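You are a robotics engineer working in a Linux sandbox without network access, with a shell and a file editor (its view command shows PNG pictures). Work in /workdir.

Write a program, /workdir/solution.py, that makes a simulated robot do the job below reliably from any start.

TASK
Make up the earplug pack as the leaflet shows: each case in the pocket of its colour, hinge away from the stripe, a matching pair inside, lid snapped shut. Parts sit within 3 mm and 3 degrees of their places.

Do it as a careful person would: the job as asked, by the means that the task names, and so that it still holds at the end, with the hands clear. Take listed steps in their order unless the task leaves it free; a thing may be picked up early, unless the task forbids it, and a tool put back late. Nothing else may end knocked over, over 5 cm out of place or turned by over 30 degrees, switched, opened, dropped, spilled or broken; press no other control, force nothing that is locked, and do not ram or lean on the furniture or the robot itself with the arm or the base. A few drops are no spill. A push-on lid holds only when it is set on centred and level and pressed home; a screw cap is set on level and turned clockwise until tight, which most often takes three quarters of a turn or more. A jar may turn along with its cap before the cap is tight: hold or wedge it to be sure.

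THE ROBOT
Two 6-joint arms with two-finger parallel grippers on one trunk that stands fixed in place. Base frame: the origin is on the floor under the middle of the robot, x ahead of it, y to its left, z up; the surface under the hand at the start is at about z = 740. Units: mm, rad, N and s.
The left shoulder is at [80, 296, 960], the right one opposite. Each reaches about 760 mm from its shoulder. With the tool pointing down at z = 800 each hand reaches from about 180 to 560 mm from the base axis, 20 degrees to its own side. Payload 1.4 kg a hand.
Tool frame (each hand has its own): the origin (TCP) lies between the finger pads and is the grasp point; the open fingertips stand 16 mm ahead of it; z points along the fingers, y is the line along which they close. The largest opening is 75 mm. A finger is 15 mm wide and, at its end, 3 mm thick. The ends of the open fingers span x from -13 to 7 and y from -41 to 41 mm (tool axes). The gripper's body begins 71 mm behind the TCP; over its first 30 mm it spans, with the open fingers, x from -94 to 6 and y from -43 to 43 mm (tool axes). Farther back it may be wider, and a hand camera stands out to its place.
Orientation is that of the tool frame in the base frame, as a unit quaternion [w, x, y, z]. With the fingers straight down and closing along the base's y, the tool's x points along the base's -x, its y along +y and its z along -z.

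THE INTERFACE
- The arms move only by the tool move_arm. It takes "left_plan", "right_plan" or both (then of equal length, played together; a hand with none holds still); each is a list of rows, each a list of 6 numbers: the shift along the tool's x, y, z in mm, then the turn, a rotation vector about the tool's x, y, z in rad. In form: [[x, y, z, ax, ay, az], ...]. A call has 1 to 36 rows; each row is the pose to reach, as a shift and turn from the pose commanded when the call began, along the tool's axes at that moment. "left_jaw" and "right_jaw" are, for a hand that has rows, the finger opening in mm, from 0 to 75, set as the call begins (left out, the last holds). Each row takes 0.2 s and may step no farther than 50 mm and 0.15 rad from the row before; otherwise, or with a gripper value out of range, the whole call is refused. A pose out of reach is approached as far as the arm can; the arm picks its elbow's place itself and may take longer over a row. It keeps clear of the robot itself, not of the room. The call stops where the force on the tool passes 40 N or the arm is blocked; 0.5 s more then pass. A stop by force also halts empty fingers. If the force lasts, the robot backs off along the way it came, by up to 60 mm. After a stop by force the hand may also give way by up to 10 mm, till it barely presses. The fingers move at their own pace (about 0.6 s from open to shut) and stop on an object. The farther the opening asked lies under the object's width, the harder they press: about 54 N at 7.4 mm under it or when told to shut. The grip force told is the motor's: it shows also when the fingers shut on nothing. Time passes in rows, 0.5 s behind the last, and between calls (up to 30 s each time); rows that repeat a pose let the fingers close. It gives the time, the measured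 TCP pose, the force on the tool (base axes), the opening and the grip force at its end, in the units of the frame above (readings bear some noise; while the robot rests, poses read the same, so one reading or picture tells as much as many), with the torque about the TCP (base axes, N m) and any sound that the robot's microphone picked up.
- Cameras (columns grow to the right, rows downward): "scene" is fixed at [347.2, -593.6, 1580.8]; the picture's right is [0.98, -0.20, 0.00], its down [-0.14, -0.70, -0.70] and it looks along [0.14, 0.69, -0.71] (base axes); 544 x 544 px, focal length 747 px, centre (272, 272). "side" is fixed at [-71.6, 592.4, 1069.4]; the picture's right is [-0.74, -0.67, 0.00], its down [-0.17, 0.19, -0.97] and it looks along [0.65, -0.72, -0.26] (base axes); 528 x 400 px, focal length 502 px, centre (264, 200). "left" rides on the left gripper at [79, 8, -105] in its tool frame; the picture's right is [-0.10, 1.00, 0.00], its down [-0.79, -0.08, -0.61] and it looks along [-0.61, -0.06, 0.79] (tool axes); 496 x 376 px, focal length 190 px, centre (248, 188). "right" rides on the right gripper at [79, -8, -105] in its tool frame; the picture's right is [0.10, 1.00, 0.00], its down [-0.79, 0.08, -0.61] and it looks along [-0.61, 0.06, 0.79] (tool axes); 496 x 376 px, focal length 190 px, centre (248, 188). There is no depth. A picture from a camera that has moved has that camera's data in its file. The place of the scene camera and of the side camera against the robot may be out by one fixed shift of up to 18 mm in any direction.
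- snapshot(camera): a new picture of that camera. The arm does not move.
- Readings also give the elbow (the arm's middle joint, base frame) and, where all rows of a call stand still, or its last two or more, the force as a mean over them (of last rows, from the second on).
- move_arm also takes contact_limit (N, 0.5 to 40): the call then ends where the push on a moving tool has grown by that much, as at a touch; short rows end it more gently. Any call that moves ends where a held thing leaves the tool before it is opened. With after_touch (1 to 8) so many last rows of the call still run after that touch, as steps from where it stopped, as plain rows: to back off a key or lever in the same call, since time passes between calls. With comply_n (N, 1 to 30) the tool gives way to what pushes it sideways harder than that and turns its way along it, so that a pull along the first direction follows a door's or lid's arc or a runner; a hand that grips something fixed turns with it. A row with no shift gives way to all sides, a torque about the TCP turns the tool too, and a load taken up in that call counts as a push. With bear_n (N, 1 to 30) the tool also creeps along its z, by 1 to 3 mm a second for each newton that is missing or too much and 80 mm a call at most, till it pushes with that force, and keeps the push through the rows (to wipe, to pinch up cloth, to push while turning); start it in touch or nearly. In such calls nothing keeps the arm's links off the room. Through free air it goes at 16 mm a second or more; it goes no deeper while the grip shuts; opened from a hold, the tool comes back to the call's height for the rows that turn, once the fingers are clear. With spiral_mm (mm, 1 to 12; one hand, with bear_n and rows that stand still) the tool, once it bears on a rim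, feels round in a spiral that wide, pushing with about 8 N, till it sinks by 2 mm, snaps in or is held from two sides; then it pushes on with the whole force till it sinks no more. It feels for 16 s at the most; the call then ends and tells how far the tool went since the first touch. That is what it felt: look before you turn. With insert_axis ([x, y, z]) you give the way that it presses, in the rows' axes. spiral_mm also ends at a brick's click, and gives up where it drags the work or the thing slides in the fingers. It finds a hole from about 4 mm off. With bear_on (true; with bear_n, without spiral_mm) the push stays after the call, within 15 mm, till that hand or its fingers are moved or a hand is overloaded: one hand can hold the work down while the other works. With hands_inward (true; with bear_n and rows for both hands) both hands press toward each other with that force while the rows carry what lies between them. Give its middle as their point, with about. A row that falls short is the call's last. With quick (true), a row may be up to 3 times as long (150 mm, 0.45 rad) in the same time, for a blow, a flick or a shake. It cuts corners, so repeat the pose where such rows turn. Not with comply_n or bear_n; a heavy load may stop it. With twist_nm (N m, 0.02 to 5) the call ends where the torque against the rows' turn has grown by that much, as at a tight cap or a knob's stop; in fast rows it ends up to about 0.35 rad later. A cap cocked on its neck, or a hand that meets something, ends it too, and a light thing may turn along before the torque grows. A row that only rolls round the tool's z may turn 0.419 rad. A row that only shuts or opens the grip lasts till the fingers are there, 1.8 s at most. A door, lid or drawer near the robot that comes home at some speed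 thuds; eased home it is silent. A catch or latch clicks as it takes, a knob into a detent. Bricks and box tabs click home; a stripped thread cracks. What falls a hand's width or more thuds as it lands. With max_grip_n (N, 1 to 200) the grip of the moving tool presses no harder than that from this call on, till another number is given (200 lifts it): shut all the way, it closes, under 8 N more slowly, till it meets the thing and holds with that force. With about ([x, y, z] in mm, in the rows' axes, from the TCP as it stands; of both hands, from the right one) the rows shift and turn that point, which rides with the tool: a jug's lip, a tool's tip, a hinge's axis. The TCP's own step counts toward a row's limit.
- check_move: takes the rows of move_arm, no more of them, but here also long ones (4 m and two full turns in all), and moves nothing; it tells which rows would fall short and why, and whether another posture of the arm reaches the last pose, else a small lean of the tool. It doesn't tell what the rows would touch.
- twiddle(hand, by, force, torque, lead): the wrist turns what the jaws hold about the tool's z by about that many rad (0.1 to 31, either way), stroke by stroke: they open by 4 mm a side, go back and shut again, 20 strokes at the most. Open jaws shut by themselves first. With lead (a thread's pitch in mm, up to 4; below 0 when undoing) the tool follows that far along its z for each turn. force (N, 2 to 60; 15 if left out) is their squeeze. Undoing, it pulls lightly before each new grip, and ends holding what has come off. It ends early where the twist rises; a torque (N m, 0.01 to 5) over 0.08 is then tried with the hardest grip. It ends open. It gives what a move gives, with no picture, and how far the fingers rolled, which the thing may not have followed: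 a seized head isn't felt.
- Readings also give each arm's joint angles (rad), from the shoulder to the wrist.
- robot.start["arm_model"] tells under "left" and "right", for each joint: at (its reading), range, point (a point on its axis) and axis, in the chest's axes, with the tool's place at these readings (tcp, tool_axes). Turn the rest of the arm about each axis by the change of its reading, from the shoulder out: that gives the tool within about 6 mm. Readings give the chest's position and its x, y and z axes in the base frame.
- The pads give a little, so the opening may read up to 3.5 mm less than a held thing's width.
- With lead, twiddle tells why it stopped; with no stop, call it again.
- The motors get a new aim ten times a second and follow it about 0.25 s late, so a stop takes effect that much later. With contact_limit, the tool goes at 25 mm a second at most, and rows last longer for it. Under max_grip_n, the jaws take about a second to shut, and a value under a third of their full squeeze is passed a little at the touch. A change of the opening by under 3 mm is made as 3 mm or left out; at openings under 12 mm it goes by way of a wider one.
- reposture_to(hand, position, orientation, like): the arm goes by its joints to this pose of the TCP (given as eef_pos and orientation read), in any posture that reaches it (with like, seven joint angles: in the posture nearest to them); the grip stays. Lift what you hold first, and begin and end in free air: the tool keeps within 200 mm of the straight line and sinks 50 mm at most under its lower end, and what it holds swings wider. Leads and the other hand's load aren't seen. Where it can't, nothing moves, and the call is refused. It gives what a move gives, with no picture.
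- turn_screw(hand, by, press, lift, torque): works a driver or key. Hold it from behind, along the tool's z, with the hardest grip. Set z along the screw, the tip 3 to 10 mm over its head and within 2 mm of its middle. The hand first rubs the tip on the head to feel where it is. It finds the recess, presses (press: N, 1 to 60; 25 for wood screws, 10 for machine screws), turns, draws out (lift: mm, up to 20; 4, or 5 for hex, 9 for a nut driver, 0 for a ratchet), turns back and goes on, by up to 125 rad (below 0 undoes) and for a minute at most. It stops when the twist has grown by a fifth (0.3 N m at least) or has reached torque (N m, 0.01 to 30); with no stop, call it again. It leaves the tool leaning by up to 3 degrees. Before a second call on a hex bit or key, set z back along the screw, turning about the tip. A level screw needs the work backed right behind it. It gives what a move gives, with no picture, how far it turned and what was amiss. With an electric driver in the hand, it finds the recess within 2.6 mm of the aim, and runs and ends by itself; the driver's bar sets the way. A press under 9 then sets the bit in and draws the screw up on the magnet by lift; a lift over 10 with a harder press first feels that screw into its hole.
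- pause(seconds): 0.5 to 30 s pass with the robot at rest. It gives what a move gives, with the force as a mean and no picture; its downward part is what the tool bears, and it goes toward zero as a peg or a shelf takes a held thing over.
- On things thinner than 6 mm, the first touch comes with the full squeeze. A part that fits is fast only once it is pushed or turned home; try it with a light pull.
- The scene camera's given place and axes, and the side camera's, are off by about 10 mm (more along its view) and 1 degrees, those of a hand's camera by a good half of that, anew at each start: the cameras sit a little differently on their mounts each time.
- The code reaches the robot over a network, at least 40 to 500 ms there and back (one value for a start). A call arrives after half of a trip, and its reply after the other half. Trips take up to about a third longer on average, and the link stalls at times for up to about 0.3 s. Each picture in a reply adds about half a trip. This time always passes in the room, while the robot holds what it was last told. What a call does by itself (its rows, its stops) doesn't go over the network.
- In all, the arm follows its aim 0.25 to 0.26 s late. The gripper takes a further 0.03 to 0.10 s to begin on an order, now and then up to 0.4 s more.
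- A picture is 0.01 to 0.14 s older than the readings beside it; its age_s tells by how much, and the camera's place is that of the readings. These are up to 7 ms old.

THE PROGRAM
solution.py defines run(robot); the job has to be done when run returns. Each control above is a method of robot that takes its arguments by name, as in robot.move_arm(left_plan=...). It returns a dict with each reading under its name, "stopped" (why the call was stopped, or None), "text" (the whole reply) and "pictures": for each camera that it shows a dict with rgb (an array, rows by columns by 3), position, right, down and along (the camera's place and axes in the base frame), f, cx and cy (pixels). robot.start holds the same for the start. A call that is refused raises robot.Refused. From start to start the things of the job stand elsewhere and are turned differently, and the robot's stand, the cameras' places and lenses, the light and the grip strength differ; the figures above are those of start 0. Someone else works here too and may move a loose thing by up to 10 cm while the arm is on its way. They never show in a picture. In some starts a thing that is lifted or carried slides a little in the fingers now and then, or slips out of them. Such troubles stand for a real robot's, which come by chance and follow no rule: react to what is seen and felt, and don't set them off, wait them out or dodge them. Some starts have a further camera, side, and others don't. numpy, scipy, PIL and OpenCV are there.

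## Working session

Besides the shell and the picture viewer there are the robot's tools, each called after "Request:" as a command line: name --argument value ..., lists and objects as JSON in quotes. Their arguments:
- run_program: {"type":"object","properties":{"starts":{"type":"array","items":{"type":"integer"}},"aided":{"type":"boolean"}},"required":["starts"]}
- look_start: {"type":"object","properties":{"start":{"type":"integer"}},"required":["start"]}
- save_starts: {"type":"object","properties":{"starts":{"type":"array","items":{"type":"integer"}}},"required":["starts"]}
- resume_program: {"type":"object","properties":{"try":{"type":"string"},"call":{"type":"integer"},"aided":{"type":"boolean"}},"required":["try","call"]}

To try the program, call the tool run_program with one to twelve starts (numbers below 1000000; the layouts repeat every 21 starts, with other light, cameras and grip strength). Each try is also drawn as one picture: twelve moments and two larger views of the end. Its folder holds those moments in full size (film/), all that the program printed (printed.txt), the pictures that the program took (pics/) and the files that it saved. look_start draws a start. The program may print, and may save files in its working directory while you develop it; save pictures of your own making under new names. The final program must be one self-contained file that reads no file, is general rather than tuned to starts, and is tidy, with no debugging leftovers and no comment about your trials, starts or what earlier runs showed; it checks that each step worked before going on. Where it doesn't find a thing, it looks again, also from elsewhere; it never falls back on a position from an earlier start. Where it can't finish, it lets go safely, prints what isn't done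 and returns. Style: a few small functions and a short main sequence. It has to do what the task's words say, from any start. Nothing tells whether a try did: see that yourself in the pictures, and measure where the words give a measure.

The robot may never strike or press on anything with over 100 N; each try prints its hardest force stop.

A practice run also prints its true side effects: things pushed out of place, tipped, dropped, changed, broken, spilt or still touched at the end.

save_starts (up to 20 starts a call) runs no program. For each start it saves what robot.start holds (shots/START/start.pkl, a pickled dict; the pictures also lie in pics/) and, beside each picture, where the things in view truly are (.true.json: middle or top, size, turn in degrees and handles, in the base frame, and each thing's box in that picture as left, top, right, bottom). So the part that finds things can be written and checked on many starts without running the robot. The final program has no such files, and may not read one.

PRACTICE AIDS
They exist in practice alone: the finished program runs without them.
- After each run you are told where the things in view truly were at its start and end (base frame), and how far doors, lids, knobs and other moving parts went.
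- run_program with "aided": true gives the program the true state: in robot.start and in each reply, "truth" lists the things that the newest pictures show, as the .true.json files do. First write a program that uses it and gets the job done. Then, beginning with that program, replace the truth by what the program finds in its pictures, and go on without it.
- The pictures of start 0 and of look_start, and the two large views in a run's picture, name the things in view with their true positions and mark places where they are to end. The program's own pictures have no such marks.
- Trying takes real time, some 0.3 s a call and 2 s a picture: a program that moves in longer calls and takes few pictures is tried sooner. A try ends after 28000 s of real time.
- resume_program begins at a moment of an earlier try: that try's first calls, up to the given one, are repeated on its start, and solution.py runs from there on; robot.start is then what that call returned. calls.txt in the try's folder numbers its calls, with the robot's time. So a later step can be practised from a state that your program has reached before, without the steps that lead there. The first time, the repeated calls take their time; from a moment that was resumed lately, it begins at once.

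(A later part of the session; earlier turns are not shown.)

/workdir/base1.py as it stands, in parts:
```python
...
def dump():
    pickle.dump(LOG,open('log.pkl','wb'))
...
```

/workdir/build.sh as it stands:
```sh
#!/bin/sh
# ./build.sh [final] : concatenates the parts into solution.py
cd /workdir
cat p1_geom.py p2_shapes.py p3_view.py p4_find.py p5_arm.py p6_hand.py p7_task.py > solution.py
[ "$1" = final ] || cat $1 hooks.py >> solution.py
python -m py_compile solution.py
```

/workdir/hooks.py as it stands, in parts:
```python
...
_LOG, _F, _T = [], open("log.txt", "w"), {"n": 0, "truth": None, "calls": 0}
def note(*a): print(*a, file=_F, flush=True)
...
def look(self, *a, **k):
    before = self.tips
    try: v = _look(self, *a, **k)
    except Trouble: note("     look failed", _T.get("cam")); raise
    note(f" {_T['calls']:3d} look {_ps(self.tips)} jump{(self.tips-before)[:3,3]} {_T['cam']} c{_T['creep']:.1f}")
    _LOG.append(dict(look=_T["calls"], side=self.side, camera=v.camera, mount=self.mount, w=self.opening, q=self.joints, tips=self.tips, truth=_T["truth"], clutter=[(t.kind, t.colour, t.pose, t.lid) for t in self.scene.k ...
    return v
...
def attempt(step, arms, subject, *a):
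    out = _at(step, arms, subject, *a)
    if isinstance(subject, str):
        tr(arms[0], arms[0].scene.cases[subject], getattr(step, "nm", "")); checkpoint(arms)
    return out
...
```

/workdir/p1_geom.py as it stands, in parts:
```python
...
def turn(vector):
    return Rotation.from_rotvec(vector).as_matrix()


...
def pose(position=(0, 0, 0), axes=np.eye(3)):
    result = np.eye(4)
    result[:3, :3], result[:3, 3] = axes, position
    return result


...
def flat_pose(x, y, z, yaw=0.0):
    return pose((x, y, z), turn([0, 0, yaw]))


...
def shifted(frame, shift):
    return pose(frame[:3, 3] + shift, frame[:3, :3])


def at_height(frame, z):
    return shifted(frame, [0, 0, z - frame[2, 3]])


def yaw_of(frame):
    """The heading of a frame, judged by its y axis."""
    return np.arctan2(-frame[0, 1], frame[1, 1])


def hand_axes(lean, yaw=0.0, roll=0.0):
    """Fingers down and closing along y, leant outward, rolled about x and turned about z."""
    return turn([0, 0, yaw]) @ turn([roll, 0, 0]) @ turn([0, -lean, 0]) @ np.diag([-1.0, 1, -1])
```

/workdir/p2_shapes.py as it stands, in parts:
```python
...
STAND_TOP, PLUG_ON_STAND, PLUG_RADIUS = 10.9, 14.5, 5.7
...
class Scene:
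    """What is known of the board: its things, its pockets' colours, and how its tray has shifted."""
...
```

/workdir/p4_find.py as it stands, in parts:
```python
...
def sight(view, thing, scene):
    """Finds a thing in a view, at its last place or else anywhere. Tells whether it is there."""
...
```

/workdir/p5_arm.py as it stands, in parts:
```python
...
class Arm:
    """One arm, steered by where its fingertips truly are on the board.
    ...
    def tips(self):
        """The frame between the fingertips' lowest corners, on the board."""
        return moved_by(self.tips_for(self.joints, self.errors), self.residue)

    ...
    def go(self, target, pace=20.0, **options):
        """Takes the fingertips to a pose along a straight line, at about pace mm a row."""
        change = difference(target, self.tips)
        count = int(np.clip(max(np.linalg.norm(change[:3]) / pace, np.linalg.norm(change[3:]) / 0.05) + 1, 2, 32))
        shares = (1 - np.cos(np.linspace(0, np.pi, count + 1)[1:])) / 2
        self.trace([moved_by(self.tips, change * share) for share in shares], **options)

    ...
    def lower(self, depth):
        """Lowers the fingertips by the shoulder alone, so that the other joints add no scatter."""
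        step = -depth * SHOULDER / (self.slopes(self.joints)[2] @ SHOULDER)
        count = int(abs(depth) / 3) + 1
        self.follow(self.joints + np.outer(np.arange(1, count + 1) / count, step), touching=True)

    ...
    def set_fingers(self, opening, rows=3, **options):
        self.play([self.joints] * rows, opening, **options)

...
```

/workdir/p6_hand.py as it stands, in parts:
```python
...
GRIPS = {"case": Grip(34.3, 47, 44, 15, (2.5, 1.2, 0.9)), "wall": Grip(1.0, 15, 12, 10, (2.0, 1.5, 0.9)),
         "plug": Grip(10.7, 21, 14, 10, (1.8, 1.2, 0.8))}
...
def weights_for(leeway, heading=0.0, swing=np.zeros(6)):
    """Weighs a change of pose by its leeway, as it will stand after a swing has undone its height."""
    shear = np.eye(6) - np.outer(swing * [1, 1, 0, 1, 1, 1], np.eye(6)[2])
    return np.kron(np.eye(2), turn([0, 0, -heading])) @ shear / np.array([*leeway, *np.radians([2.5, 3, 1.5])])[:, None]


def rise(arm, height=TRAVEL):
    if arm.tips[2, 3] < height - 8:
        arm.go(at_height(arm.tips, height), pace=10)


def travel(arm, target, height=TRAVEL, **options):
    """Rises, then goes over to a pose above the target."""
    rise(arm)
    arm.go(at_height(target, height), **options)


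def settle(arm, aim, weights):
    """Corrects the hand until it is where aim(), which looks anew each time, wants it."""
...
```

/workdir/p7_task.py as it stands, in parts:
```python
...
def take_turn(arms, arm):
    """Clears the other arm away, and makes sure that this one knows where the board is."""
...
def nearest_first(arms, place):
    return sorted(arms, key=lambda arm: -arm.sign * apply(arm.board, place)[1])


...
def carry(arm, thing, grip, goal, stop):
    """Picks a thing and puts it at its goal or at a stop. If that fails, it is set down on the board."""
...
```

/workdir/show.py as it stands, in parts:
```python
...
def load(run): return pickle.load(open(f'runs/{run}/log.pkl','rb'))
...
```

```bash
cd /workdir && mkdir -p old/v6 && cp p[1-7]_*.py hooks.py old/v6/ && cat > e23.py <<'E'
# drop tests on the bare board: singles and pairs, with a relaxed grip
SINGLE = {"A": (12, -8.5, -0.8, 10.3, 10, 14), "B": (12, -8.5, -0.8, 10.3, 1, 14), "C": (12, -8.5, -0.8, 10.3, 3, 14), "D": (0, -3, -0.8, 10.0, 1, 14), "E": (0, -3, -0.8, 10.0, 10, 14)}
PAIR = {"P": (0, -3, -0.8, 9.8, 10, 24.8), "Q": (0, -3, -0.8, 9.8, 2, 25.1), "R": (0, -3, -0.8, 8.3, 2, 25.1), "S": (8, -8, -0.8, 9.8, 2, 25.1), "T": (0, -3, -0.8, 5.0, 10, 24.8)}
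def true_plugs(n):
    T = _T["truth"]; b = _T["board"]
    us = sorted((u for u in T if u["name"] == "silicone plug"), key=lambda u: np.linalg.norm((u["centre"] - b)[:2] - [-40, 0]))[:n]
    return np.array(sorted([[*(u["centre"] - b), u["yaw"] + 90, u["tilt"]] for u in us], key=lambda r: -r[1]))
def run(robot):
    scene = Scene(); arms = [Arm(robot, "left", scene), Arm(robot, "right", scene)]
    for arm in arms: attempt(survey, arms, arm)
    arm = nearest_first(arms, (0, 0, 0))[0]; take_turn(arms, arm)
    n = MODE or 1 + int(robot.start["left_eef_pos"][0] * 10) % 2
    plugs = sorted((t for t in scene.things if t.kind == "plug"), key=lambda t: abs(t.pose[1, 3] - 60 * arm.sign))[:n]
    for plug, y in zip(plugs, (9.3, -9.3) if n == 2 else (0,)):
        carry(arm, plug, replace(GRIPS["plug"], pose=pose((-3, 0, -0.8), hand_axes(np.radians(28)))), None, flat_pose(-40, y, 5.5))
    rows = []; S = SINGLE if n == 1 else PAIR; names = list(S); vy = 0
    for k in range(COUNT):
        name = names[k % len(names)]; nose, gx, gz, height, relax, release = S[name]
        try:
            arm.look(); t = true_plugs(n)
            if n == 1: sight(arm.look(), plugs[0], scene); where = plugs[0].pose
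            else: where = flat_pose(*t[:, :2].mean(0), 5.5, np.radians(np.clip(t[:, 3], -6, 6).mean()))
            hold = pose((gx, 0, gz), hand_axes(np.radians(28)))
            travel(arm, where @ hold, 25, opening=21 if n == 1 else 38); arm.look()
            arm.go(shifted(where @ hold, [0, 0, 1]), pace=8)
            settle(arm, lambda: (arm.look(), where @ hold)[1], weights_for((1.8, 1.2, 0.7), yaw_of(arm.tips)))
            zg = arm.tips[2, 3] - 5.5
            arm.set_fingers(0, rows=6, max_grip_n=10); w0 = arm.opening
            target = at_height(flat_pose(-40, 0, 0) @ pose(axes=turn([0, np.radians(nose), 0])) @ hold, height)
            arm.lower(-8); arm.go(shifted(target, [0, 0, 10]), pace=8); arm.look(); h = true_plugs(n); hy = yaw_of(arm.tips)
            for _ in range(3):
                arm.lower(arm.tips[2, 3] - height); arm.look()
                if arm.tips[2, 3] < height + 0.9: break
            if relax < 10: arm.set_fingers(0, max_grip_n=relax); arm.look()
            a = true_plugs(n); tips = arm.tips; w = arm.opening; g = arm.reading[arm.side + "_grip_force"]
            arm.set_fingers(release); w2 = arm.opening; arm.lower(-10); rise(arm, 40)
            view = arm.look(); b = true_plugs(n)
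            if n == 1: plugs[0].pose = flat_pose(*b[0, :2], PLUG_RADIUS); sight(view, plugs[0], scene); vy = yaw_of(plugs[0].pose)
            else:
                for p, r in zip(plugs, b): p.pose = flat_pose(*r[:2], PLUG_RADIUS)
            rows.append(dict(name=name, tips=tips, zg=zg, w=(w0, w, w2), g=g, h=h, hy=hy, a=a, b=b, vy=vy))
        except Trouble as e:
            note("TROUBLE", name, e); rows.append(dict(name=name, bad=str(e))); arm.set_fingers(30); rise(arm)
        pickle.dump(rows, open("drops.pkl", "wb"))
MODE, COUNT = 2, 5
E
cat > t64.py <<'E'
import pickle,glob,sys,numpy as np
np.set_printoptions(precision=1,suppress=True,linewidth=200)
R=sum((pickle.load(open(f,'rb')) for r in sys.argv[1:] for f in glob.glob(f'runs/{r}*/drops.pkl')),[])
for n in sorted({r['name'] for r in R}):
    S=[r for r in R if r['name']==n and 'bad' not in r];bad=[r['bad'][:40] for r in R if r['name']==n and 'bad' in r]
    if not S: print(n,bad);continue
    a=np.array([r['a'] for r in S]);b=np.array([r['b'] for r in S]);d=b-a;z=np.array([r['tips'][2,3] for r in S])
    hy=np.degrees([np.arctan2(-r['tips'][0,1],r['tips'][1,1]) for r in S])[:,None];vy=np.degrees([r['vy'] for r in S])[:,None]
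    g=(np.abs(b[...,3])<20)&(np.abs(a[...,3])<20);ms=lambda v:'%.1f±%.1f'%(np.mean(v),np.std(v))
    print(n,len(S),'z',ms(z),'pz',ms(a[...,2]),'w',np.mean([r['w'] for r in S],0),'g %.1f'%np.mean([r['g'] for r in S]),'held',ms((a[...,3]-hy)[g]),'end',ms((b[...,3]-hy)[g]),'dyaw',ms(d[...,3][g]),g.sum(),'vis',ms(vy-hy) if a.shape[1]==1 else '','dx',ms(d[...,0]),'dy',*[ms(d[:,j,1]) for j in range(a.shape[1])],'rolls',(np.abs(d[...,1])>2.5).sum(),len(bad),set(bad) or '')
E
./build.sh e23.py
```

```text
(no output)
```

Request:
run_program --starts '[3]' --aided true

```text
start 3: the program ran to its end; ended at 193 s after 146 calls; force stops 0; side effects: none; picture: runs/043_start3/film.png
truly, at the start (base frame, mm): tinted case middle [535.0, 195.0, 756.0], turned -90.0 degrees; silicone plug middle [438.0, -78.0, 766.0], turned -90.0 degrees; silicone plug middle [438.0, 186.0, 766.0], turned -90.0 degrees; tinted case middle [535.0, -205.0, 756.0], turned -90.0 degrees; silicone plug middle [438.0, 90.0, 766.0], turned -90.0 degrees; silicone plug middle [438.0, -174.0, 766.0], turned -90.0 degrees; tinted case middle [535.0, 265.0, 756.0], turned -90.0 degrees; silicone plug middle [438.0, 138.0, 766.0], turned -90.0 degrees; silicone plug middle [438.0, -30.0, 766.0], turned -90.0 degrees; tinted case middle [535.0, -135.0, 756.0], turned -90.0 degrees; silicone plug middle [438.0, -126.0, 766.0], turned -90.0 degrees; silicone plug middle [438.0, 234.0, 766.0], turned -90.0 degrees; yellow pyjama top middle [480.0, -616.0, 768.0], its own corners (two of the hem, then the upper outer ends) [[417.0, -598.0, 742.0], [446.0, -685.0, 742.0], [476.0, -712.0, 741.0], [436.0, -534.0, 741.0]], the middle of its top edge [580.0, -637.0, 742.0],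 20% lying open; green case lid middle [571.0, 265.0, 767.0], turned to 146.3 degrees (shut 0.0, open 170.0); yellow case lid middle [571.0, -205.0, 767.0], turned to 146.3 degrees (shut 0.0, open 170.0)
truly, at the end (base frame, mm): tinted case middle [535.0, 195.0, 756.0], turned -90.0 degrees; silicone plug middle [438.0, -78.0, 766.0], turned -90.0 degrees; silicone plug middle [438.0, 186.0, 766.0], turned -90.0 degrees; tinted case middle [535.0, -205.0, 756.0], turned -90.0 degrees; silicone plug middle [466.0, 38.0, 757.0], turned -91.0 degrees; silicone plug middle [438.0, -174.0, 766.0], turned -90.0 degrees; tinted case middle [535.0, 265.0, 756.0], turned -90.0 degrees; silicone plug middle [465.0, 27.0, 757.0], turned -91.0 degrees; silicone plug middle [438.0, -30.0, 766.0], turned -90.0 degrees; tinted case middle [535.0, -135.0, 756.0], turned -90.0 degrees; silicone plug middle [438.0, -126.0, 766.0], turned -90.0 degrees; silicone plug middle [438.0, 234.0, 766.0], turned -90.0 degrees; earplug board middle [510.0, 30.0, 751.0], turned -90.0 degrees; pack tray middle [540.0, 30.0, 755.0], turned -90.0 degrees; blue case lid middle [571.0, -135.0, 767.0], turned to 146.4 degrees (shut 0.0, open 170.0); red case lid middle [571.0, 195.0, 767.0], turned to 146.4 degrees (shut 0.0, open 170.0)
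truly, parts that move: green case lid turns from 0 (shut) to 170 (open) degrees: 146.3 at the start, 146.3 to 146.3 on the way, 146.3 at the end; yellow case lid turns from 0 (shut) to 170 (open) degrees: 146.3 at the start, 146.3 to 146.3 on the way, 146.3 at the end; blue case lid turns from 0 (shut) to 170 (open) degrees: 146.3 at the start, 146.3 to 146.4 on the way, 146.4 at the end; red case lid turns from 0 (shut) to 170 (open) degrees: 146.3 at the start, 146.3 to 146.4 on the way, 146.4 at the end
```

```bash
cd /workdir && python - <<'E'
import pickle,numpy as np
np.set_printoptions(precision=1,suppress=True,linewidth=200)
for r in pickle.load(open('runs/043_start3/drops.pkl','rb')):
    if 'bad' in r: print(r);continue
    print(r['name'],'zg %.1f'%r['zg'],r['tips'][:3,3],r['w'],r['g'],'hy %.1f'%np.degrees(np.arctan2(-r['tips'][0,1],r['tips'][1,1])),'\n  h',r['h'].ravel(),'\n  a',r['a'].ravel(),'\n  b',r['b'].ravel())
E
```

```text
P zg -0.6 [-45.2   3.   10. ] (21.8, 21.8, 25.0) 8.1 hy 0.0 
  h [-39.   6.  21.   0.   1. -39.  -5.  21.   0.   1.] 
  a [-43.   8.  11.   0.   2. -42.  -3.  11.   0.   1.] 
  b [-43.   9.   6.   0.   0. -43.  -3.   6.   2.   0.]
Q zg -0.3 [-46.2   3.1   9.1] (21.8, 22.1, 24.6) 6.2 hy 0.2 
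  h [-38.   6.  20.   0.   1. -38.  -5.  20.   0.   1.] 
  a [-42.   9.  10.   0.   1. -41.  -3.  10.   0.   1.] 
  b [-43.   8.   6.   0.   0. -41.  -3.   6.   0.   0.]
R zg -0.7 [-45.7   2.4   9.3] (21.8, 22.1, 25.6) 6.0 hy 0.2 
  h [-40.   6.  19.   0.   0. -39.  -5.  19.   0.   1.] 
  a [-43.   8.  10.   0.   1. -42.  -3.  10.   0.   1.] 
  b [-43.   7.   6.   4.   0. -42.  -4.   6.   4.   0.]
S zg -0.4 [-52.7   1.5   9.5] (21.8, 22.1, 25.0) 5.3 hy -0.2 
  h [-40.   4.  20.   0.   7. -40.  -7.  20.  -1.   7.] 
  a [-44.   7.   9.   0.   9. -44.  -4.   9.  -1.   8.] 
  b [-46.   7.   6.   0.   0. -47.  -4.   6.   0.   0.]
T zg -1.3 [-47.6   2.5   4.9] (21.8, 21.8, 24.6) 12.8 hy -0.0 
  h [-40.   5.  17.  -1.   1. -41.  -6.  17.  -1.   0.] 
  a [-44.   8.   6.  -1.   2. -45.  -3.   6.  -1.   1.] 
  b [-44.   8.   6.  -1.   0. -45.  -3.   6.  -1.   0.]
```

```bash
cd /workdir && python - <<'E'
s=open('e23.py').read()
s=s.replace('''    n = MODE or 1 + int(robot.start["left_eef_pos"][0] * 10) % 2
    plugs = sorted((t for t in scene.things if t.kind == "plug"), key=lambda t: abs(t.pose[1, 3] - 60 * arm.sign))[:n]
    for plug, y in zip(plugs, (9.3, -9.3) if n == 2 else (0,)):
        carry(arm, plug, replace(GRIPS["plug"], pose=pose((-3, 0, -0.8), hand_axes(np.radians(28)))), None, flat_pose(-40, y, 5.5))
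    rows = []; S = SINGLE if n == 1 else PAIR; names = list(S); vy = 0
''','''    plugs = sorted((t for t in scene.things if t.kind == "plug"), key=lambda t: abs(t.pose[1, 3] - 60 * arm.sign))[:3]
    G = replace(GRIPS["plug"], pose=pose((-3, 0, -0.8), hand_axes(np.radians(28)))); rows = []
    carry(arm, plugs[0], G, None, flat_pose(-40, 0, 5.5))
    series(arm, plugs[:1], rows, 20)
    carry(arm, plugs[0], G, None, flat_pose(-35, -84 * arm.sign, 5.5))
    for plug, y in zip(plugs[1:], (9.3, -9.3)): carry(arm, plug, G, None, flat_pose(-40, y, 5.5))
    series(arm, plugs[1:], rows, 25)
def series(arm, plugs, rows, COUNT):
    scene = arm.scene; n = len(plugs); S = SINGLE if n == 1 else PAIR; names = list(S); vy = 0
''').replace("MODE, COUNT = 2, 5\n","")
open('e23.py','w').write(s)
E
./build.sh e23.py
```

```text
(no output)
```

Request:
run_program --starts '[3,5,10,12]' --aided true

```text
start 3: the program ran to its end; ended at 1170 s after 984 calls; force stops 0; side effects: none; picture: runs/044_start3/film.png
truly, at the start (base frame, mm): tinted case middle [535.0, 195.0, 756.0], turned -90.0 degrees; silicone plug middle [438.0, -78.0, 766.0], turned -90.0 degrees; silicone plug middle [438.0, 186.0, 766.0], turned -90.0 degrees; tinted case middle [535.0, -205.0, 756.0], turned -90.0 degrees; silicone plug middle [438.0, 90.0, 766.0], turned -90.0 degrees; silicone plug middle [438.0, -174.0, 766.0], turned -90.0 degrees; tinted case middle [535.0, 265.0, 756.0], turned -90.0 degrees; silicone plug middle [438.0, 138.0, 766.0], turned -90.0 degrees; silicone plug middle [438.0, -30.0, 766.0], turned -90.0 degrees; tinted case middle [535.0, -135.0, 756.0], turned -90.0 degrees; silicone plug middle [438.0, -126.0, 766.0], turned -90.0 degrees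; silicone plug middle [438.0, 234.0, 766.0], turned -90.0 degrees; yellow pyjama top middle [480.0, -616.0, 768.0], its own corners (two of the hem, then the upper outer ends) [[417.0, -598.0, 742.0], [446.0, -685.0, 742.0], [476.0, -712.0, 741.0], [436.0, -534.0, 741.0]], the middle of its top edge [580.0, -637.0, 742.0], 20% lying open; green case lid middle [571.0, 265.0, 767.0], turned to 146.3 degrees (shut 0.0, open 170.0); yellow case lid middle [571.0, -205.0, 767.0], turned to 146.3 degrees (shut 0.0, open 170.0)
truly, at the end (base frame, mm): tinted case middle [535.0, 195.0, 756.0], turned -90.0 degrees; silicone plug middle [438.0, -78.0, 766.0], turned -88.0 degrees; silicone plug middle [469.0, 27.0, 757.0], turned -90.0 degrees; tinted case middle [535.0, -205.0, 756.0], turned -90.0 degrees; silicone plug middle [474.0, -55.0, 757.0], turned -90.0 degrees; silicone plug middle [438.0, -174.0, 766.0], turned -88.0 degrees; tinted case middle [535.0, 265.0, 756.0], turned -90.0 degrees; silicone plug middle [466.0, 38.0, 757.0], turned 90.0 degrees; silicone plug middle [438.0, -30.0, 766.0], turned -88.0 degrees; tinted case middle [535.0, -135.0, 756.0], turned -90.0 degrees; silicone plug middle [438.0, -126.0, 766.0], turned -88.0 degrees; silicone plug middle [438.0, 234.0, 766.0], turned -89.0 degrees; earplug board middle [510.0, 30.0, 751.0], turned -90.0 degrees; pack tray middle [540.0, 30.0, 755.0], turned -90.0 degrees; blue case lid middle [571.0, -135.0, 767.0], turned to 147.3 degrees (shut 0.0, open 170.0); red case lid middle [571.0, 195.0, 767.0], turned to 147.3 degrees (shut 0.0, open 170.0)
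truly, parts that move: green case lid turns from 0 (shut) to 170 (open) degrees: 146.3 at the start, 146.3 to 146.9 on the way, 146.9 at the end; yellow case lid turns from 0 (shut) to 170 (open) degrees: 146.3 at the start, 146.3 to 146.8 on the way, 146.8 at the end; blue case lid turns from 0 (shut) to 170 (open) degrees: 146.3 at the start, 146.3 to 147.3 on the way, 147.3 at the end; red case lid turns from 0 (shut) to 170 (open) degrees: 146.3 at the start, 146.3 to 147.3 on the way, 147.3 at the end

start 5: the program ran to its end; ended at 1637 s after 1013 calls; force stops 0; side effects: none; picture: runs/044_start5/film.png
truly, at the start (base frame, mm): tinted case middle [535.0, 195.0, 756.0], turned -90.0 degrees; silicone plug middle [438.0, -78.0, 766.0], turned -90.0 degrees; silicone plug middle [438.0, 186.0, 766.0], turned -90.0 degrees; tinted case middle [535.0, -205.0, 756.0], turned -90.0 degrees; silicone plug middle [438.0, 90.0, 766.0], turned -90.0 degrees; silicone plug middle [438.0, -174.0, 766.0], turned -90.0 degrees; tinted case middle [535.0, 265.0, 756.0], turned -90.0 degrees; silicone plug middle [438.0, 138.0, 766.0], turned -90.0 degrees; silicone plug middle [438.0, -30.0, 766.0], turned -90.0 degrees; tinted case middle [535.0, -135.0, 756.0], turned -90.0 degrees; silicone plug middle [438.0, -126.0, 766.0], turned -90.0 degrees; silicone plug middle [438.0, 234.0, 766.0], turned -90.0 degrees; earplug board middle [510.0, 30.0, 751.0], turned -90.0 degrees; blue case lid middle [571.0, -135.0, 767.0], turned to 146.3 degrees (shut 0.0, open 170.0); pack tray middle [540.0, 30.0, 755.0], turned -90.0 degrees; yellow case lid middle [571.0, -205.0, 767.0], turned to 146.3 degrees (shut 0.0, open 170.0)
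truly, at the end (base frame, mm): tinted case middle [535.0, 195.0, 756.0], turned -90.0 degrees; silicone plug middle [438.0, -78.0, 766.0], turned -89.0 degrees; silicone plug middle [450.0, -6.0, 757.0], turned -30.0 degrees; tinted case middle [535.0, -205.0, 756.0], turned -90.0 degrees; silicone plug middle [473.0, -54.0, 757.0], turned -90.0 degrees; silicone plug middle [438.0, -174.0, 766.0], turned -89.0 degrees; tinted case middle [535.0, 265.0, 756.0], turned -90.0 degrees; silicone plug middle [491.0, 26.0, 757.0], turned -34.0 degrees; silicone plug middle [438.0, -30.0, 766.0], turned -90.0 degrees; tinted case middle [535.0, -135.0, 756.0], turned -90.0 degrees; silicone plug middle [438.0, -126.0, 766.0], turned -89.0 degrees; silicone plug middle [438.0, 234.0, 766.0], turned -90.0 degrees; earplug board middle [510.0, 30.0, 751.0], turned -90.0 degrees; pack tray middle [540.0, 30.0, 755.0], turned -90.0 degrees; red case lid middle [571.0, 195.0, 767.0], turned to 147.7 degrees (shut 0.0, open 170.0); blue case lid middle [571.0, -135.0, 767.0], turned to 147.7 degrees (shut 0.0, open 170.0)
truly, parts that move: blue case lid turns from 0 (shut) to 170 (open) degrees: 146.3 at the start, 146.3 to 147.7 on the way, 147.7 at the end; yellow case lid turns from 0 (shut) to 170 (open) degrees: 146.3 at the start, 146.3 to 146.9 on the way, 146.9 at the end; red case lid turns from 0 (shut) to 170 (open) degrees: 146.3 at the start, 146.3 to 147.7 on the way, 147.7 at the end; green case lid turns from 0 (shut) to 170 (open) degrees: 146.3 at the start, 146.3 to 146.9 on the way, 146.9 at the end

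start 10: the program ran to its end; ended at 1592 s after 1011 calls; force stops 0; side effects: none; picture: runs/044_start10/film.png
truly, at the start (base frame, mm): tinted case middle [535.0, 145.0, 756.0], turned -90.0 degrees; silicone plug middle [438.0, -128.0, 766.0], turned -90.0 degrees; silicone plug middle [438.0, 136.0, 766.0], turned -90.0 degrees; tinted case middle [535.0, -255.0, 756.0], turned -90.0 degrees; silicone plug middle [438.0, 40.0, 766.0], turned -90.0 degrees; silicone plug middle [438.0, -224.0, 766.0], turned -90.0 degrees; tinted case middle [535.0, 215.0, 756.0], turned -90.0 degrees; silicone plug middle [438.0, 88.0, 766.0], turned -90.0 degrees; silicone plug middle [438.0, -80.0, 766.0], turned -90.0 degrees; tinted case middle [535.0, -185.0, 756.0], turned -90.0 degrees; silicone plug middle [438.0, -176.0, 766.0], turned -90.0 degrees; silicone plug middle [438.0, 184.0, 766.0], turned -90.0 degrees; yellow pyjama top middle [480.0, -666.0, 768.0], its own corners (two of the hem, then the upper outer ends) [[417.0, -648.0, 742.0], [446.0, -735.0, 742.0], [476.0, -762.0, 741.0], [436.0, -583.0, 741.0]], the middle of its top edge [580.0, -686.0, 742.0], 20% lying open; yellow case lid middle [571.0, -255.0, 767.0], turned to 146.3 degrees (shut 0.0, open 170.0); green case lid middle [571.0, 215.0, 767.0], turned to 146.3 degrees (shut 0.0, open 170.0)
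truly, at the end (base frame, mm): tinted case middle [535.0, 145.0, 756.0], turned -90.0 degrees; silicone plug middle [472.0, -17.0, 757.0], turned -91.0 degrees; silicone plug middle [438.0, 136.0, 766.0], turned -90.0 degrees; tinted case middle [535.0, -255.0, 756.0], turned -90.0 degrees; silicone plug middle [438.0, 40.0, 766.0], turned -90.0 degrees; silicone plug middle [438.0, -224.0, 766.0], turned -90.0 degrees; tinted case middle [535.0, 215.0, 756.0], turned -90.0 degrees; silicone plug middle [438.0, 88.0, 766.0], turned -90.0 degrees; silicone plug middle [472.0, 62.0, 757.0], turned 89.0 degrees; tinted case middle [535.0, -185.0, 756.0], turned -90.0 degrees; silicone plug middle [462.0, -29.0, 757.0], turned 89.0 degrees; silicone plug middle [438.0, 184.0, 766.0], turned -89.0 degrees; earplug board middle [510.0, -20.0, 751.0], turned -90.0 degrees; pack tray middle [540.0, -20.0, 755.0], turned -90.0 degrees; blue case lid middle [571.0, -185.0, 767.0], turned to 147.6 degrees (shut 0.0, open 170.0); red case lid middle [571.0, 145.0, 767.0], turned to 147.6 degrees (shut 0.0, open 170.0)
truly, parts that move: yellow case lid turns from 0 (shut) to 170 (open) degrees: 146.3 at the start, 146.3 to 146.9 on the way, 146.9 at the end; green case lid turns from 0 (shut) to 170 (open) degrees: 146.3 at the start, 146.3 to 146.9 on the way, 146.9 at the end; blue case lid turns from 0 (shut) to 170 (open) degrees: 146.3 at the start, 146.3 to 147.6 on the way, 147.6 at the end; red case lid turns from 0 (shut) to 170 (open) degrees: 146.3 at the start, 146.3 to 147.6 on the way, 147.6 at the end

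start 12: the program ran to its end; ended at 1361 s after 1017 calls; force stops 0; side effects: none; picture: runs/044_start12/film.png
truly, at the start (base frame, mm): tinted case middle [535.0, 195.0, 756.0], turned -90.0 degrees; silicone plug middle [438.0, -78.0, 766.0], turned -90.0 degrees; silicone plug middle [438.0, 186.0, 766.0], turned -90.0 degrees; tinted case middle [535.0, -205.0, 756.0], turned -90.0 degrees; silicone plug middle [438.0, 90.0, 766.0], turned -90.0 degrees; silicone plug middle [438.0, -174.0, 766.0], turned -90.0 degrees; tinted case middle [535.0, 265.0, 756.0], turned -90.0 degrees; silicone plug middle [438.0, 138.0, 766.0], turned -90.0 degrees; silicone plug middle [438.0, -30.0, 766.0], turned -90.0 degrees; tinted case middle [535.0, -135.0, 756.0], turned -90.0 degrees; silicone plug middle [438.0, -126.0, 766.0], turned -90.0 degrees; silicone plug middle [438.0, 234.0, 766.0], turned -90.0 degrees; yellow pyjama top middle [480.0, -616.0, 768.0], its own corners (two of the hem, then the upper outer ends) [[417.0, -598.0, 742.0], [446.0, -685.0, 742.0], [476.0, -712.0, 741.0], [436.0, -534.0, 741.0]], the middle of its top edge [580.0, -637.0, 742.0], 20% lying open; green case lid middle [571.0, 265.0, 767.0], turned to 146.3 degrees (shut 0.0, open 170.0)
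truly, at the end (base frame, mm): tinted case middle [535.0, 195.0, 756.0], turned -90.0 degrees; silicone plug middle [438.0, -78.0, 766.0], turned -89.0 degrees; silicone plug middle [455.0, 81.0, 757.0], turned 84.0 degrees; tinted case middle [535.0, -205.0, 756.0], turned -90.0 degrees; silicone plug middle [473.0, -52.0, 757.0], turned -89.0 degrees; silicone plug middle [438.0, -174.0, 766.0], turned -89.0 degrees; tinted case middle [535.0, 265.0, 756.0], turned -90.0 degrees; silicone plug middle [494.0, 26.0, 757.0], turned 138.0 degrees; silicone plug middle [438.0, -30.0, 766.0], turned -89.0 degrees; tinted case middle [535.0, -135.0, 756.0], turned -90.0 degrees; silicone plug middle [438.0, -126.0, 766.0], turned -89.0 degrees; silicone plug middle [438.0, 234.0, 766.0], turned -90.0 degrees; earplug board middle [510.0, 30.0, 751.0], turned -90.0 degrees; pack tray middle [540.0, 30.0, 755.0], turned -90.0 degrees; red case lid middle [571.0, 195.0, 767.0], turned to 147.5 degrees (shut 0.0, open 170.0); blue case lid middle [571.0, -135.0, 767.0], turned to 147.5 degrees (shut 0.0, open 170.0)
truly, parts that move: green case lid turns from 0 (shut) to 170 (open) degrees: 146.3 at the start, 146.3 to 146.9 on the way, 146.9 at the end; yellow case lid turns from 0 (shut) to 170 (open) degrees: 146.3 at the start, 146.3 to 146.9 on the way, 146.9 at the end; blue case lid turns from 0 (shut) to 170 (open) degrees: 146.3 at the start, 146.3 to 147.5 on the way, 147.5 at the end; red case lid turns from 0 (shut) to 170 (open) degrees: 146.3 at the start, 146.3 to 147.5 on the way, 147.5 at the end
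```

```bash
cd /workdir; python t64.py 044; python - <<'E'
import pickle,numpy as np,glob
np.set_printoptions(precision=1,suppress=True,linewidth=200)
for f in sorted(glob.glob('runs/044*/drops.pkl')):
  print(f)
  for r in pickle.load(open(f,'rb')):
    if 'bad' in r: print(r['name'],r['bad'][:60]);continue
    if len(r['a'])==1: continue
    hy=np.degrees(np.arctan2(-r['tips'][0,1],r['tips'][1,1]))
    print(r['name'],'zg %.1f z %.1f w %.1f hy %.1f'%(r['zg'],r['tips'][2,3],r['w'][0],hy),'|',*['%d,%d,%d:%d/%d'%tuple(p) for p in r['a']],'|',*['%d,%d:%d/%d'%tuple(p[[0,1,3,4]]) for p in r['b']])
E
```

```text
A 16 z 10.1±1.2 pz 8.5±1.3 w [10.4 10.4 14.1] g 14.7 held -2.0±4.3 end 0.5±1.1 dyaw 2.5±3.7 11 vis -0.2±1.8 dx -3.1±2.3 dy 1.2±3.1 rolls 5 0 
B 16 z 9.6±1.4 pz 8.1±1.1 w [10.5 10.7 13.5] g 9.1 held -2.6±5.1 end 1.9±5.5 dyaw 4.5±6.7 13 vis 1.1±4.3 dx -2.9±1.5 dy 0.4±2.7 rolls 4 0 
C 16 z 10.0±1.3 pz 8.5±1.3 w [10.5 10.6 14.2] g 13.2 held -2.8±8.3 end 0.2±1.4 dyaw 3.1±8.6 13 vis 0.0±1.6 dx -3.4±2.1 dy -0.1±2.7 rolls 5 0 
D 16 z 10.0±0.9 pz 10.4±0.8 w [10.5 10.6 13.8] g 11.9 held -0.1±1.0 end -0.2±1.8 dyaw -0.1±2.0 13 vis -0.3±1.6 dx -1.4±1.5 dy 0.5±1.3 rolls 1 0 
E 16 z 10.3±1.0 pz 10.6±1.0 w [10.5 10.5 14.2] g 13.6 held 0.2±0.6 end 0.5±1.5 dyaw 0.3±1.5 11 vis 0.1±1.4 dx -1.2±1.9 dy -0.9±2.8 rolls 6 0 
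P 19 z 9.7±0.9 pz 8.9±2.2 w [19.1 14.9 24.8] g 12.5 held -0.3±0.7 end -0.8±1.0 dyaw -0.4±0.8 25 vis  dx -0.1±0.4 dy 0.1±0.3 -0.3±0.6 rolls 0 1 {"the left hand doesn't get to its place"}
Q 20 z 10.2±1.1 pz 9.3±2.4 w [19.3 15.4 25.2] g 11.2 held -0.6±1.4 end -0.6±1.9 dyaw 0.0±2.5 25 vis  dx -0.5±1.2 dy 0.5±1.3 -0.4±1.9 rolls 4 0 
R 20 z 9.0±0.6 pz 8.2±1.7 w [18.8 14.3 25.4] g 11.5 held -0.1±0.7 end -1.3±2.1 dyaw -1.3±2.2 24 vis  dx -0.3±1.0 dy 0.1±0.6 -0.2±0.6 rolls 0 0 
S 20 z 9.4±1.1 pz 7.6±1.7 w [18.8 13.2 25.3] g 11.8 held -0.1±3.2 end -1.4±2.1 dyaw -1.4±3.5 21 vis  dx -1.2±1.5 dy 0.6±1.6 -1.0±2.4 rolls 4 0 
T 19 z 5.3±0.7 pz 6.1±0.2 w [18.  13.8 24.8] g 12.7 held -0.3±0.9 end -0.5±0.7 dyaw -0.2±0.4 21 vis  dx -0.0±0.2 dy 0.1±0.2 -0.1±0.4 rolls 0 1 {"the left hand doesn't get to its place"}
runs/044_start10/drops.pkl
P zg -0.0 z 10.3 w 21.8 hy -0.1 | -44,3,10:-1/0 -44,-8,11:0/1 | -44,4:0/0 -44,-8:0/0
Q zg -0.0 z 10.1 w 21.8 hy 0.1 | -43,4,10:0/1 -43,-7,11:0/2 | -43,4:0/0 -43,-7:0/0
R zg -0.3 z 8.7 w 21.8 hy 0.1 | -44,3,9:0/2 -44,-8,9:0/3 | -44,3:0/0 -44,-9:0/0
S zg -0.1 z 9.2 w 21.8 hy 0.1 | -43,4,8:0/8 -44,-7,9:0/8 | -44,5:1/0 -47,-8:1/0
T zg 0.2 z 6.0 w 21.8 hy 0.1 | -40,6,6:0/1 -43,-6,6:0/2 | -40,6:0/0 -44,-6:0/0
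P zg -0.4 z 10.1 w 21.8 hy 0.0 | -41,3,10:0/1 -45,-8,11:0/2 | -41,3:-1/0 -45,-10:-1/0
Q zg -0.5 z 9.4 w 21.8 hy -0.1 | -41,2,10:-1/0 -45,-9,10:0/1 | -44,3:1/0 -46,-9:2/0
R zg -0.0 z 8.8 w 21.9 hy 0.1 | -41,3,9:0/1 -44,-8,9:0/2 | -41,4:-2/0 -45,-10:0/0
S zg -0.1 z 9.1 w 21.9 hy -0.1 | -43,3,8:0/8 -46,-8,9:-1/9 | -45,3:-1/0 -47,-9:-2/0
T zg -0.4 z 5.3 w 21.9 hy -0.1 | -44,3,6:-1/1 -47,-8,6:-1/1 | -44,3:-1/0 -47,-8:-1/0
P zg -0.5 z 9.8 w 21.8 hy -0.1 | -42,3,10:0/0 -45,-9,11:0/2 | -42,3:0/0 -45,-9:0/0
Q zg -0.4 z 10.0 w 21.8 hy 0.2 | -42,5,10:0/1 -45,-7,11:0/1 | -41,5:-3/0 -47,-7:-5/0
R zg -0.1 z 9.1 w 21.8 hy -0.1 | -42,3,9:-1/1 -47,-8,10:0/1 | -41,4:-5/0 -49,-9:-8/0
S zg -0.3 z 10.6 w 21.8 hy -0.2 | -39,3,9:0/8 -47,-8,11:-1/8 | -41,3:-5/0 -49,-9:-2/0
T zg -0.4 z 5.9 w 21.8 hy -0.1 | -39,4,6:0/1 -46,-7,7:0/0 | -39,4:-1/0 -46,-7:-1/0
P zg -1.1 z 10.5 w 21.8 hy 0.2 | -39,5,12:0/2 -46,-6,12:0/1 | -41,5:-1/0 -46,-6:0/0
Q zg -0.0 z 10.5 w 21.8 hy 0.2 | -40,5,11:-1/1 -46,-6,11:0/1 | -40,5:-1/0 -46,-11:1/45
R zg -0.0 z 8.7 w 22.1 hy 0.1 | -39,4,9:0/1 -45,-8,9:3/43 | -40,3:-1/0 -46,-9:-3/45
S zg -0.3 z 10.3 w 21.8 hy -0.0 | -38,4,9:-1/8 -44,-7,10:-9/44 | -38,3:-8/0 -48,-8:-2/45
T zg -0.3 z 5.8 w 21.9 hy 0.1 | -39,5,6:-1/1 -49,-6,6:-1/44 | -39,5:-1/0 -49,-7:-1/45
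P zg -0.0 z 9.9 w 21.8 hy 0.1 | -37,5,10:-1/1 -47,-6,10:-1/43 | -37,5:-3/0 -47,-6:-3/45
Q zg -0.2 z 10.4 w 21.8 hy -0.2 | -39,3,10:-1/1 -49,-8,11:0/44 | -39,3:-1/0 -49,-8:-1/45
R zg -0.1 z 9.1 w 22.1 hy -0.0 | -38,4,9:-1/1 -48,-7,10:-1/44 | -38,4:-3/0 -48,-7:-2/45
S zg -0.4 z 10.2 w 21.8 hy 0.1 | -38,4,9:0/8 -48,-7,11:-9/44 | -42,3:-2/0 -50,-12:190/135
T zg -0.2 z 5.5 w 21.8 hy 0.1 | -38,3,6:-1/1 -48,-8,6:180/133 | -38,3:-1/0 -48,-9:179/135
runs/044_start12/drops.pkl
P zg -0.1 z 10.5 w 21.8 hy 0.2 | -39,8,12:0/4 -42,-3,11:0/2 | -40,8:-1/0 -43,-4:-1/0
Q zg 0.2 z 10.5 w 21.8 hy -0.1 | -40,9,11:0/1 -43,-2,12:0/1 | -39,9:1/0 -43,-3:2/0
R zg -0.4 z 8.6 w 21.8 hy -0.0 | -40,10,10:0/2 -45,-2,9:0/1 | -40,10:0/0 -46,-2:-1/0
S zg -0.2 z 7.3 w 21.6 hy 0.1 | -41,9,6:0/9 -47,-2,7:-1/9 | -43,10:-3/0 -49,-2:-1/0
T zg -0.3 z 5.2 w 21.6 hy -0.1 | -40,7,6:0/2 -45,-4,6:1/1 | -40,7:0/0 -45,-4:0/0
P zg -0.0 z 9.8 w 21.7 hy -0.1 | -40,8,10:0/2 -46,-3,10:1/1 | -40,8:0/0 -46,-5:0/0
Q zg -1.2 z 10.0 w 21.8 hy -0.1 | -42,9,11:-1/1 -48,-3,12:0/7 | -42,9:-1/0 -49,-2:-1/0
R zg -0.4 z 9.2 w 21.6 hy 0.1 | -39,9,10:0/1 -47,-3,9:0/1 | -40,10:-2/0 -50,-2:3/0
S zg -0.4 z 7.5 w 21.4 hy 0.2 | -34,15,6:51/0 -41,-12,6:-39/45 | -32,19:44/0 -39,-22:-25/45
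T the left hand doesn't get to its place
P zg -1.4 z 7.9 w 13.0 hy -0.2 | -51,49,6:165/135 -16,-4,6:228/135 | -51,49:165/135 -16,-4:228/135
Q zg -0.5 z 9.8 w 13.0 hy -0.0 | -55,50,6:165/135 -16,-4,6:228/135 | -55,50:165/135 -16,-4:228/135
R zg -0.7 z 9.8 w 13.0 hy -0.1 | -55,50,6:172/135 -16,-4,6:228/135 | -55,50:172/135 -16,-4:228/135
S zg -0.4 z 9.4 w 14.0 hy 0.1 | -55,50,6:172/135 -16,-4,6:228/135 | -55,50:172/135 -16,-4:228/135
T zg -0.4 z 5.8 w 13.7 hy 0.0 | -55,50,6:172/135 -16,-4,6:228/135 | -55,50:172/135 -16,-4:228/135
P zg -0.1 z 10.5 w 14.0 hy -0.3 | -55,50,6:172/135 -16,-4,6:228/135 | -55,50:172/135 -16,-4:228/135
Q zg -0.2 z 10.3 w 14.0 hy 0.1 | -55,50,6:173/135 -16,-4,6:228/135 | -55,50:173/135 -16,-4:228/135
R zg -0.6 z 8.0 w 12.5 hy -0.1 | -55,50,6:173/135 -16,-4,6:228/135 | -55,50:173/135 -16,-4:228/135
S zg -0.1 z 10.7 w 16.0 hy 0.2 | -55,51,6:174/135 -16,-4,6:228/135 | -55,51:174/135 -16,-4:228/135
T zg -0.3 z 4.2 w 0.0 hy 0.1 | -55,51,6:174/135 -16,-4,6:228/135 | -55,51:174/135 -16,-4:228/135
P zg -0.5 z 9.9 w 12.6 hy -0.1 | -55,51,6:174/135 -16,-4,6:228/135 | -55,51:174/135 -16,-4:228/135
Q zg -0.2 z 9.5 w 14.0 hy -0.2 | -55,51,6:174/135 -16,-4,6:228/135 | -55,51:174/135 -16,-4:228/135
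R zg -0.3 z 9.2 w 13.0 hy -0.1 | -55,51,6:174/135 -16,-4,6:228/135 | -55,51:174/135 -16,-4:228/135
S zg -0.3 z 9.5 w 13.0 hy 0.1 | -55,51,6:174/135 -16,-4,6:228/135 | -55,51:174/135 -16,-4:228/135
T zg 0.0 z 5.5 w 14.0 hy 0.3 | -55,51,6:174/135 -16,-4,6:228/135 | -55,51:174/135 -16,-4:228/135
runs/044_start3/drops.pkl
P zg -0.0 z 8.7 w 21.8 hy -0.1 | -43,9,9:-1/2 -41,-2,9:0/1 | -43,9:0/0 -41,-2:-1/0
Q zg -0.0 z 11.1 w 21.8 hy 0.1 | -42,8,11:-1/2 -40,-3,11:-1/1 | -42,8:-1/0 -40,-4:0/0
R zg 0.1 z 9.2 w 21.8 hy 0.0 | -44,8,10:-1/2 -41,-4,9:0/1 | -44,8:-1/0 -42,-4:-1/0
S zg 0.0 z 7.8 w 21.8 hy 0.0 | -45,8,7:1/8 -42,-3,6:0/8 | -46,9:0/0 -44,-3:1/0
T zg -0.5 z 5.8 w 21.8 hy 0.3 | -42,9,7:0/2 -40,-3,6:0/1 | -42,9:0/0 -40,-2:0/0
P zg -0.1 z 10.1 w 21.8 hy -0.0 | -46,8,11:0/2 -43,-3,10:0/1 | -46,9:0/0 -43,-3:0/0
Q zg 0.0 z 11.3 w 21.8 hy 0.0 | -42,6,12:-1/2 -40,-5,11:-1/1 | -42,7:-5/0 -46,-6:1/0
R zg -0.2 z 9.0 w 21.8 hy -0.1 | -41,7,9:0/1 -45,-4,9:0/1 | -42,7:-1/0 -46,-4:1/0
S zg -0.2 z 8.7 w 21.8 hy -0.1 | -42,9,8:-1/9 -46,-3,8:-1/9 | -44,8:-2/0 -48,-4:-3/0
T zg -0.2 z 5.6 w 21.8 hy -0.0 | -42,10,6:0/2 -45,-1,6:0/1 | -42,10:0/0 -45,-1:0/0
P zg -1.2 z 8.5 w 21.8 hy 0.1 | -42,8,10:-1/1 -45,-3,10:-1/1 | -42,8:-1/0 -45,-3:-1/0
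Q zg -0.3 z 9.9 w 21.8 hy 0.2 | -41,8,11:0/1 -44,-3,10:0/1 | -42,8:-1/0 -45,-3:-1/0
R zg -0.6 z 8.7 w 21.8 hy 0.0 | -40,7,10:0/1 -43,-4,10:0/1 | -40,8:0/0 -43,-4:0/0
S zg -0.1 z 11.2 w 21.8 hy 0.2 | -42,8,10:0/8 -44,-3,10:-1/8 | -44,14:-1/45 -47,-3:0/0
T zg -0.1 z 5.3 w 21.8 hy -0.1 | -43,8,6:0/44 -46,-3,6:0/1 | -43,8:0/45 -46,-3:0/0
P zg -0.6 z 7.8 w 21.8 hy -0.1 | -43,9,8:0/44 -46,-3,8:0/1 | -43,9:-1/45 -46,-3:0/0
Q zg -0.2 z 7.8 w 21.8 hy 0.1 | -41,9,8:1/43 -45,-2,8:0/1 | -42,9:-1/45 -46,-3:-1/0
R zg 0.0 z 9.1 w 21.8 hy -0.0 | -39,7,10:0/43 -43,-4,9:0/1 | -40,7:-4/45 -43,-4:-1/0
S zg -0.1 z 8.1 w 21.8 hy 0.0 | -43,9,7:7/43 -45,-3,7:-1/8 | -45,9:-1/45 -47,-2:-1/0
T zg -0.1 z 5.5 w 21.8 hy 0.1 | -42,8,6:1/43 -43,-3,6:0/1 | -42,9:0/45 -43,-3:0/0
P zg -0.4 z 10.5 w 21.8 hy 0.2 | -41,7,11:0/44 -41,-5,11:0/1 | -41,7:-1/45 -42,-5:0/0
Q zg -0.4 z 12.2 w 21.8 hy -0.2 | -41,6,13:0/44 -41,-5,13:0/1 | -42,12:87/90 -42,0:-3/45
R zg -1.1 z 9.7 w 21.8 hy 0.3 | -43,8,11:29/89 -43,-3,11:1/44 | -44,7:180/135 -43,-4:0/45
S zg -0.1 z 9.8 w 21.8 hy 0.2 | -43,8,9:171/133 -42,-3,10:9/45 | -48,9:180/135 -45,-4:0/45
T zg -0.2 z 5.3 w 21.8 hy 0.2 | -44,8,6:178/134 -41,-3,6:1/45 | -44,8:180/135 -41,-3:0/45
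runs/044_start5/drops.pkl
P the left hand doesn't get to its place
Q zg -1.4 z 8.1 w 21.8 hy -0.1 | -41,7,10:178/134 -46,-4,10:-1/1 | -41,8:183/135 -46,-5:3/0
R zg -1.2 z 7.4 w 21.6 hy -0.1 | -41,6,9:177/134 -47,-5,9:-1/2 | -42,6:180/135 -48,-5:-1/0
S zg -0.7 z 9.9 w 21.6 hy -0.2 | -40,7,9:170/134 -47,-5,10:-1/9 | -42,7:179/135 -50,-5:1/0
T zg -1.3 z 4.4 w 21.8 hy 0.1 | -41,8,6:176/134 -51,-3,6:-3/1 | -41,8:177/135 -51,-3:-3/0
P zg -1.4 z 8.2 w 21.8 hy -0.2 | -41,7,10:176/134 -52,-4,10:-3/1 | -41,7:177/135 -52,-4:-3/0
Q zg -0.4 z 10.3 w 21.6 hy -0.1 | -37,7,11:176/134 -50,-4,11:-7/5 | -38,7:176/135 -52,-8:0/45
R zg -0.0 z 9.3 w 13.8 hy -0.1 | -31,6,6:221/135 -57,-35,6:31/45 | -27,7:215/135 -57,-35:31/45
S zg -0.3 z 10.6 w 14.0 hy 0.3 | -27,7,6:215/135 -60,-36,6:60/45 | -27,7:215/135 -60,-36:60/45
T zg -0.1 z 4.8 w 14.0 hy -0.0 | -19,-4,6:56/90 -60,-36,6:60/45 | -19,-4:56/90 -60,-36:60/45
P zg -0.5 z 10.5 w 13.0 hy -0.1 | -19,-4,6:56/90 -60,-36,6:60/45 | -19,-4:56/90 -60,-36:60/45
Q zg -0.1 z 10.3 w 13.0 hy 0.1 | -19,-4,6:56/90 -60,-36,6:60/45 | -19,-4:56/90 -60,-36:60/45
R zg 0.0 z 8.8 w 14.0 hy 0.1 | -19,-4,6:56/90 -60,-36,6:60/45 | -19,-4:56/90 -60,-36:60/45
S zg -0.9 z 8.5 w 12.6 hy -0.1 | -19,-4,6:56/90 -60,-36,6:60/45 | -19,-4:56/90 -60,-36:60/45
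T zg -0.9 z 3.3 w 13.8 hy 0.2 | -19,-4,6:56/90 -60,-36,6:60/45 | -19,-4:56/90 -60,-36:60/45
P zg -0.8 z 10.8 w 13.0 hy 0.2 | -19,-4,6:56/90 -60,-36,6:60/45 | -19,-4:56/90 -60,-36:60/45
Q zg 0.0 z 12.9 w 13.0 hy 0.1 | -19,-4,6:56/90 -60,-36,6:60/45 | -19,-4:56/90 -60,-36:60/45
R zg -0.2 z 10.5 w 13.0 hy 0.1 | -19,-4,6:56/90 -60,-36,6:60/45 | -19,-4:56/90 -60,-36:60/45
S zg -0.2 z 10.6 w 11.0 hy 0.2 | -19,-4,6:56/90 -60,-36,6:60/45 | -19,-4:56/90 -60,-36:60/45
T zg -0.7 z 6.4 w 11.0 hy 0.1 | -19,-4,6:56/90 -60,-36,6:60/45 | -19,-4:56/90 -60,-36:60/45
P zg -1.5 z 9.0 w 14.0 hy -0.1 | -19,-4,6:56/90 -60,-36,6:60/45 | -19,-4:56/90 -60,-36:60/45
Q zg -0.1 z 10.5 w 13.8 hy 0.1 | -19,-4,6:56/90 -60,-36,6:60/45 | -19,-4:56/90 -60,-36:60/45
R zg -1.1 z 9.0 w 13.0 hy 0.0 | -19,-4,6:56/90 -60,-36,6:60/45 | -19,-4:56/90 -60,-36:60/45
S zg -0.1 z 9.2 w 13.0 hy -0.0 | -19,-4,6:56/90 -60,-36,6:60/45 | -19,-4:56/90 -60,-36:60/45
T zg -0.3 z 5.1 w 14.0 hy 0.1 | -19,-4,6:56/90 -60,-36,6:60/45 | -19,-4:56/90 -60,-36:60/45
```

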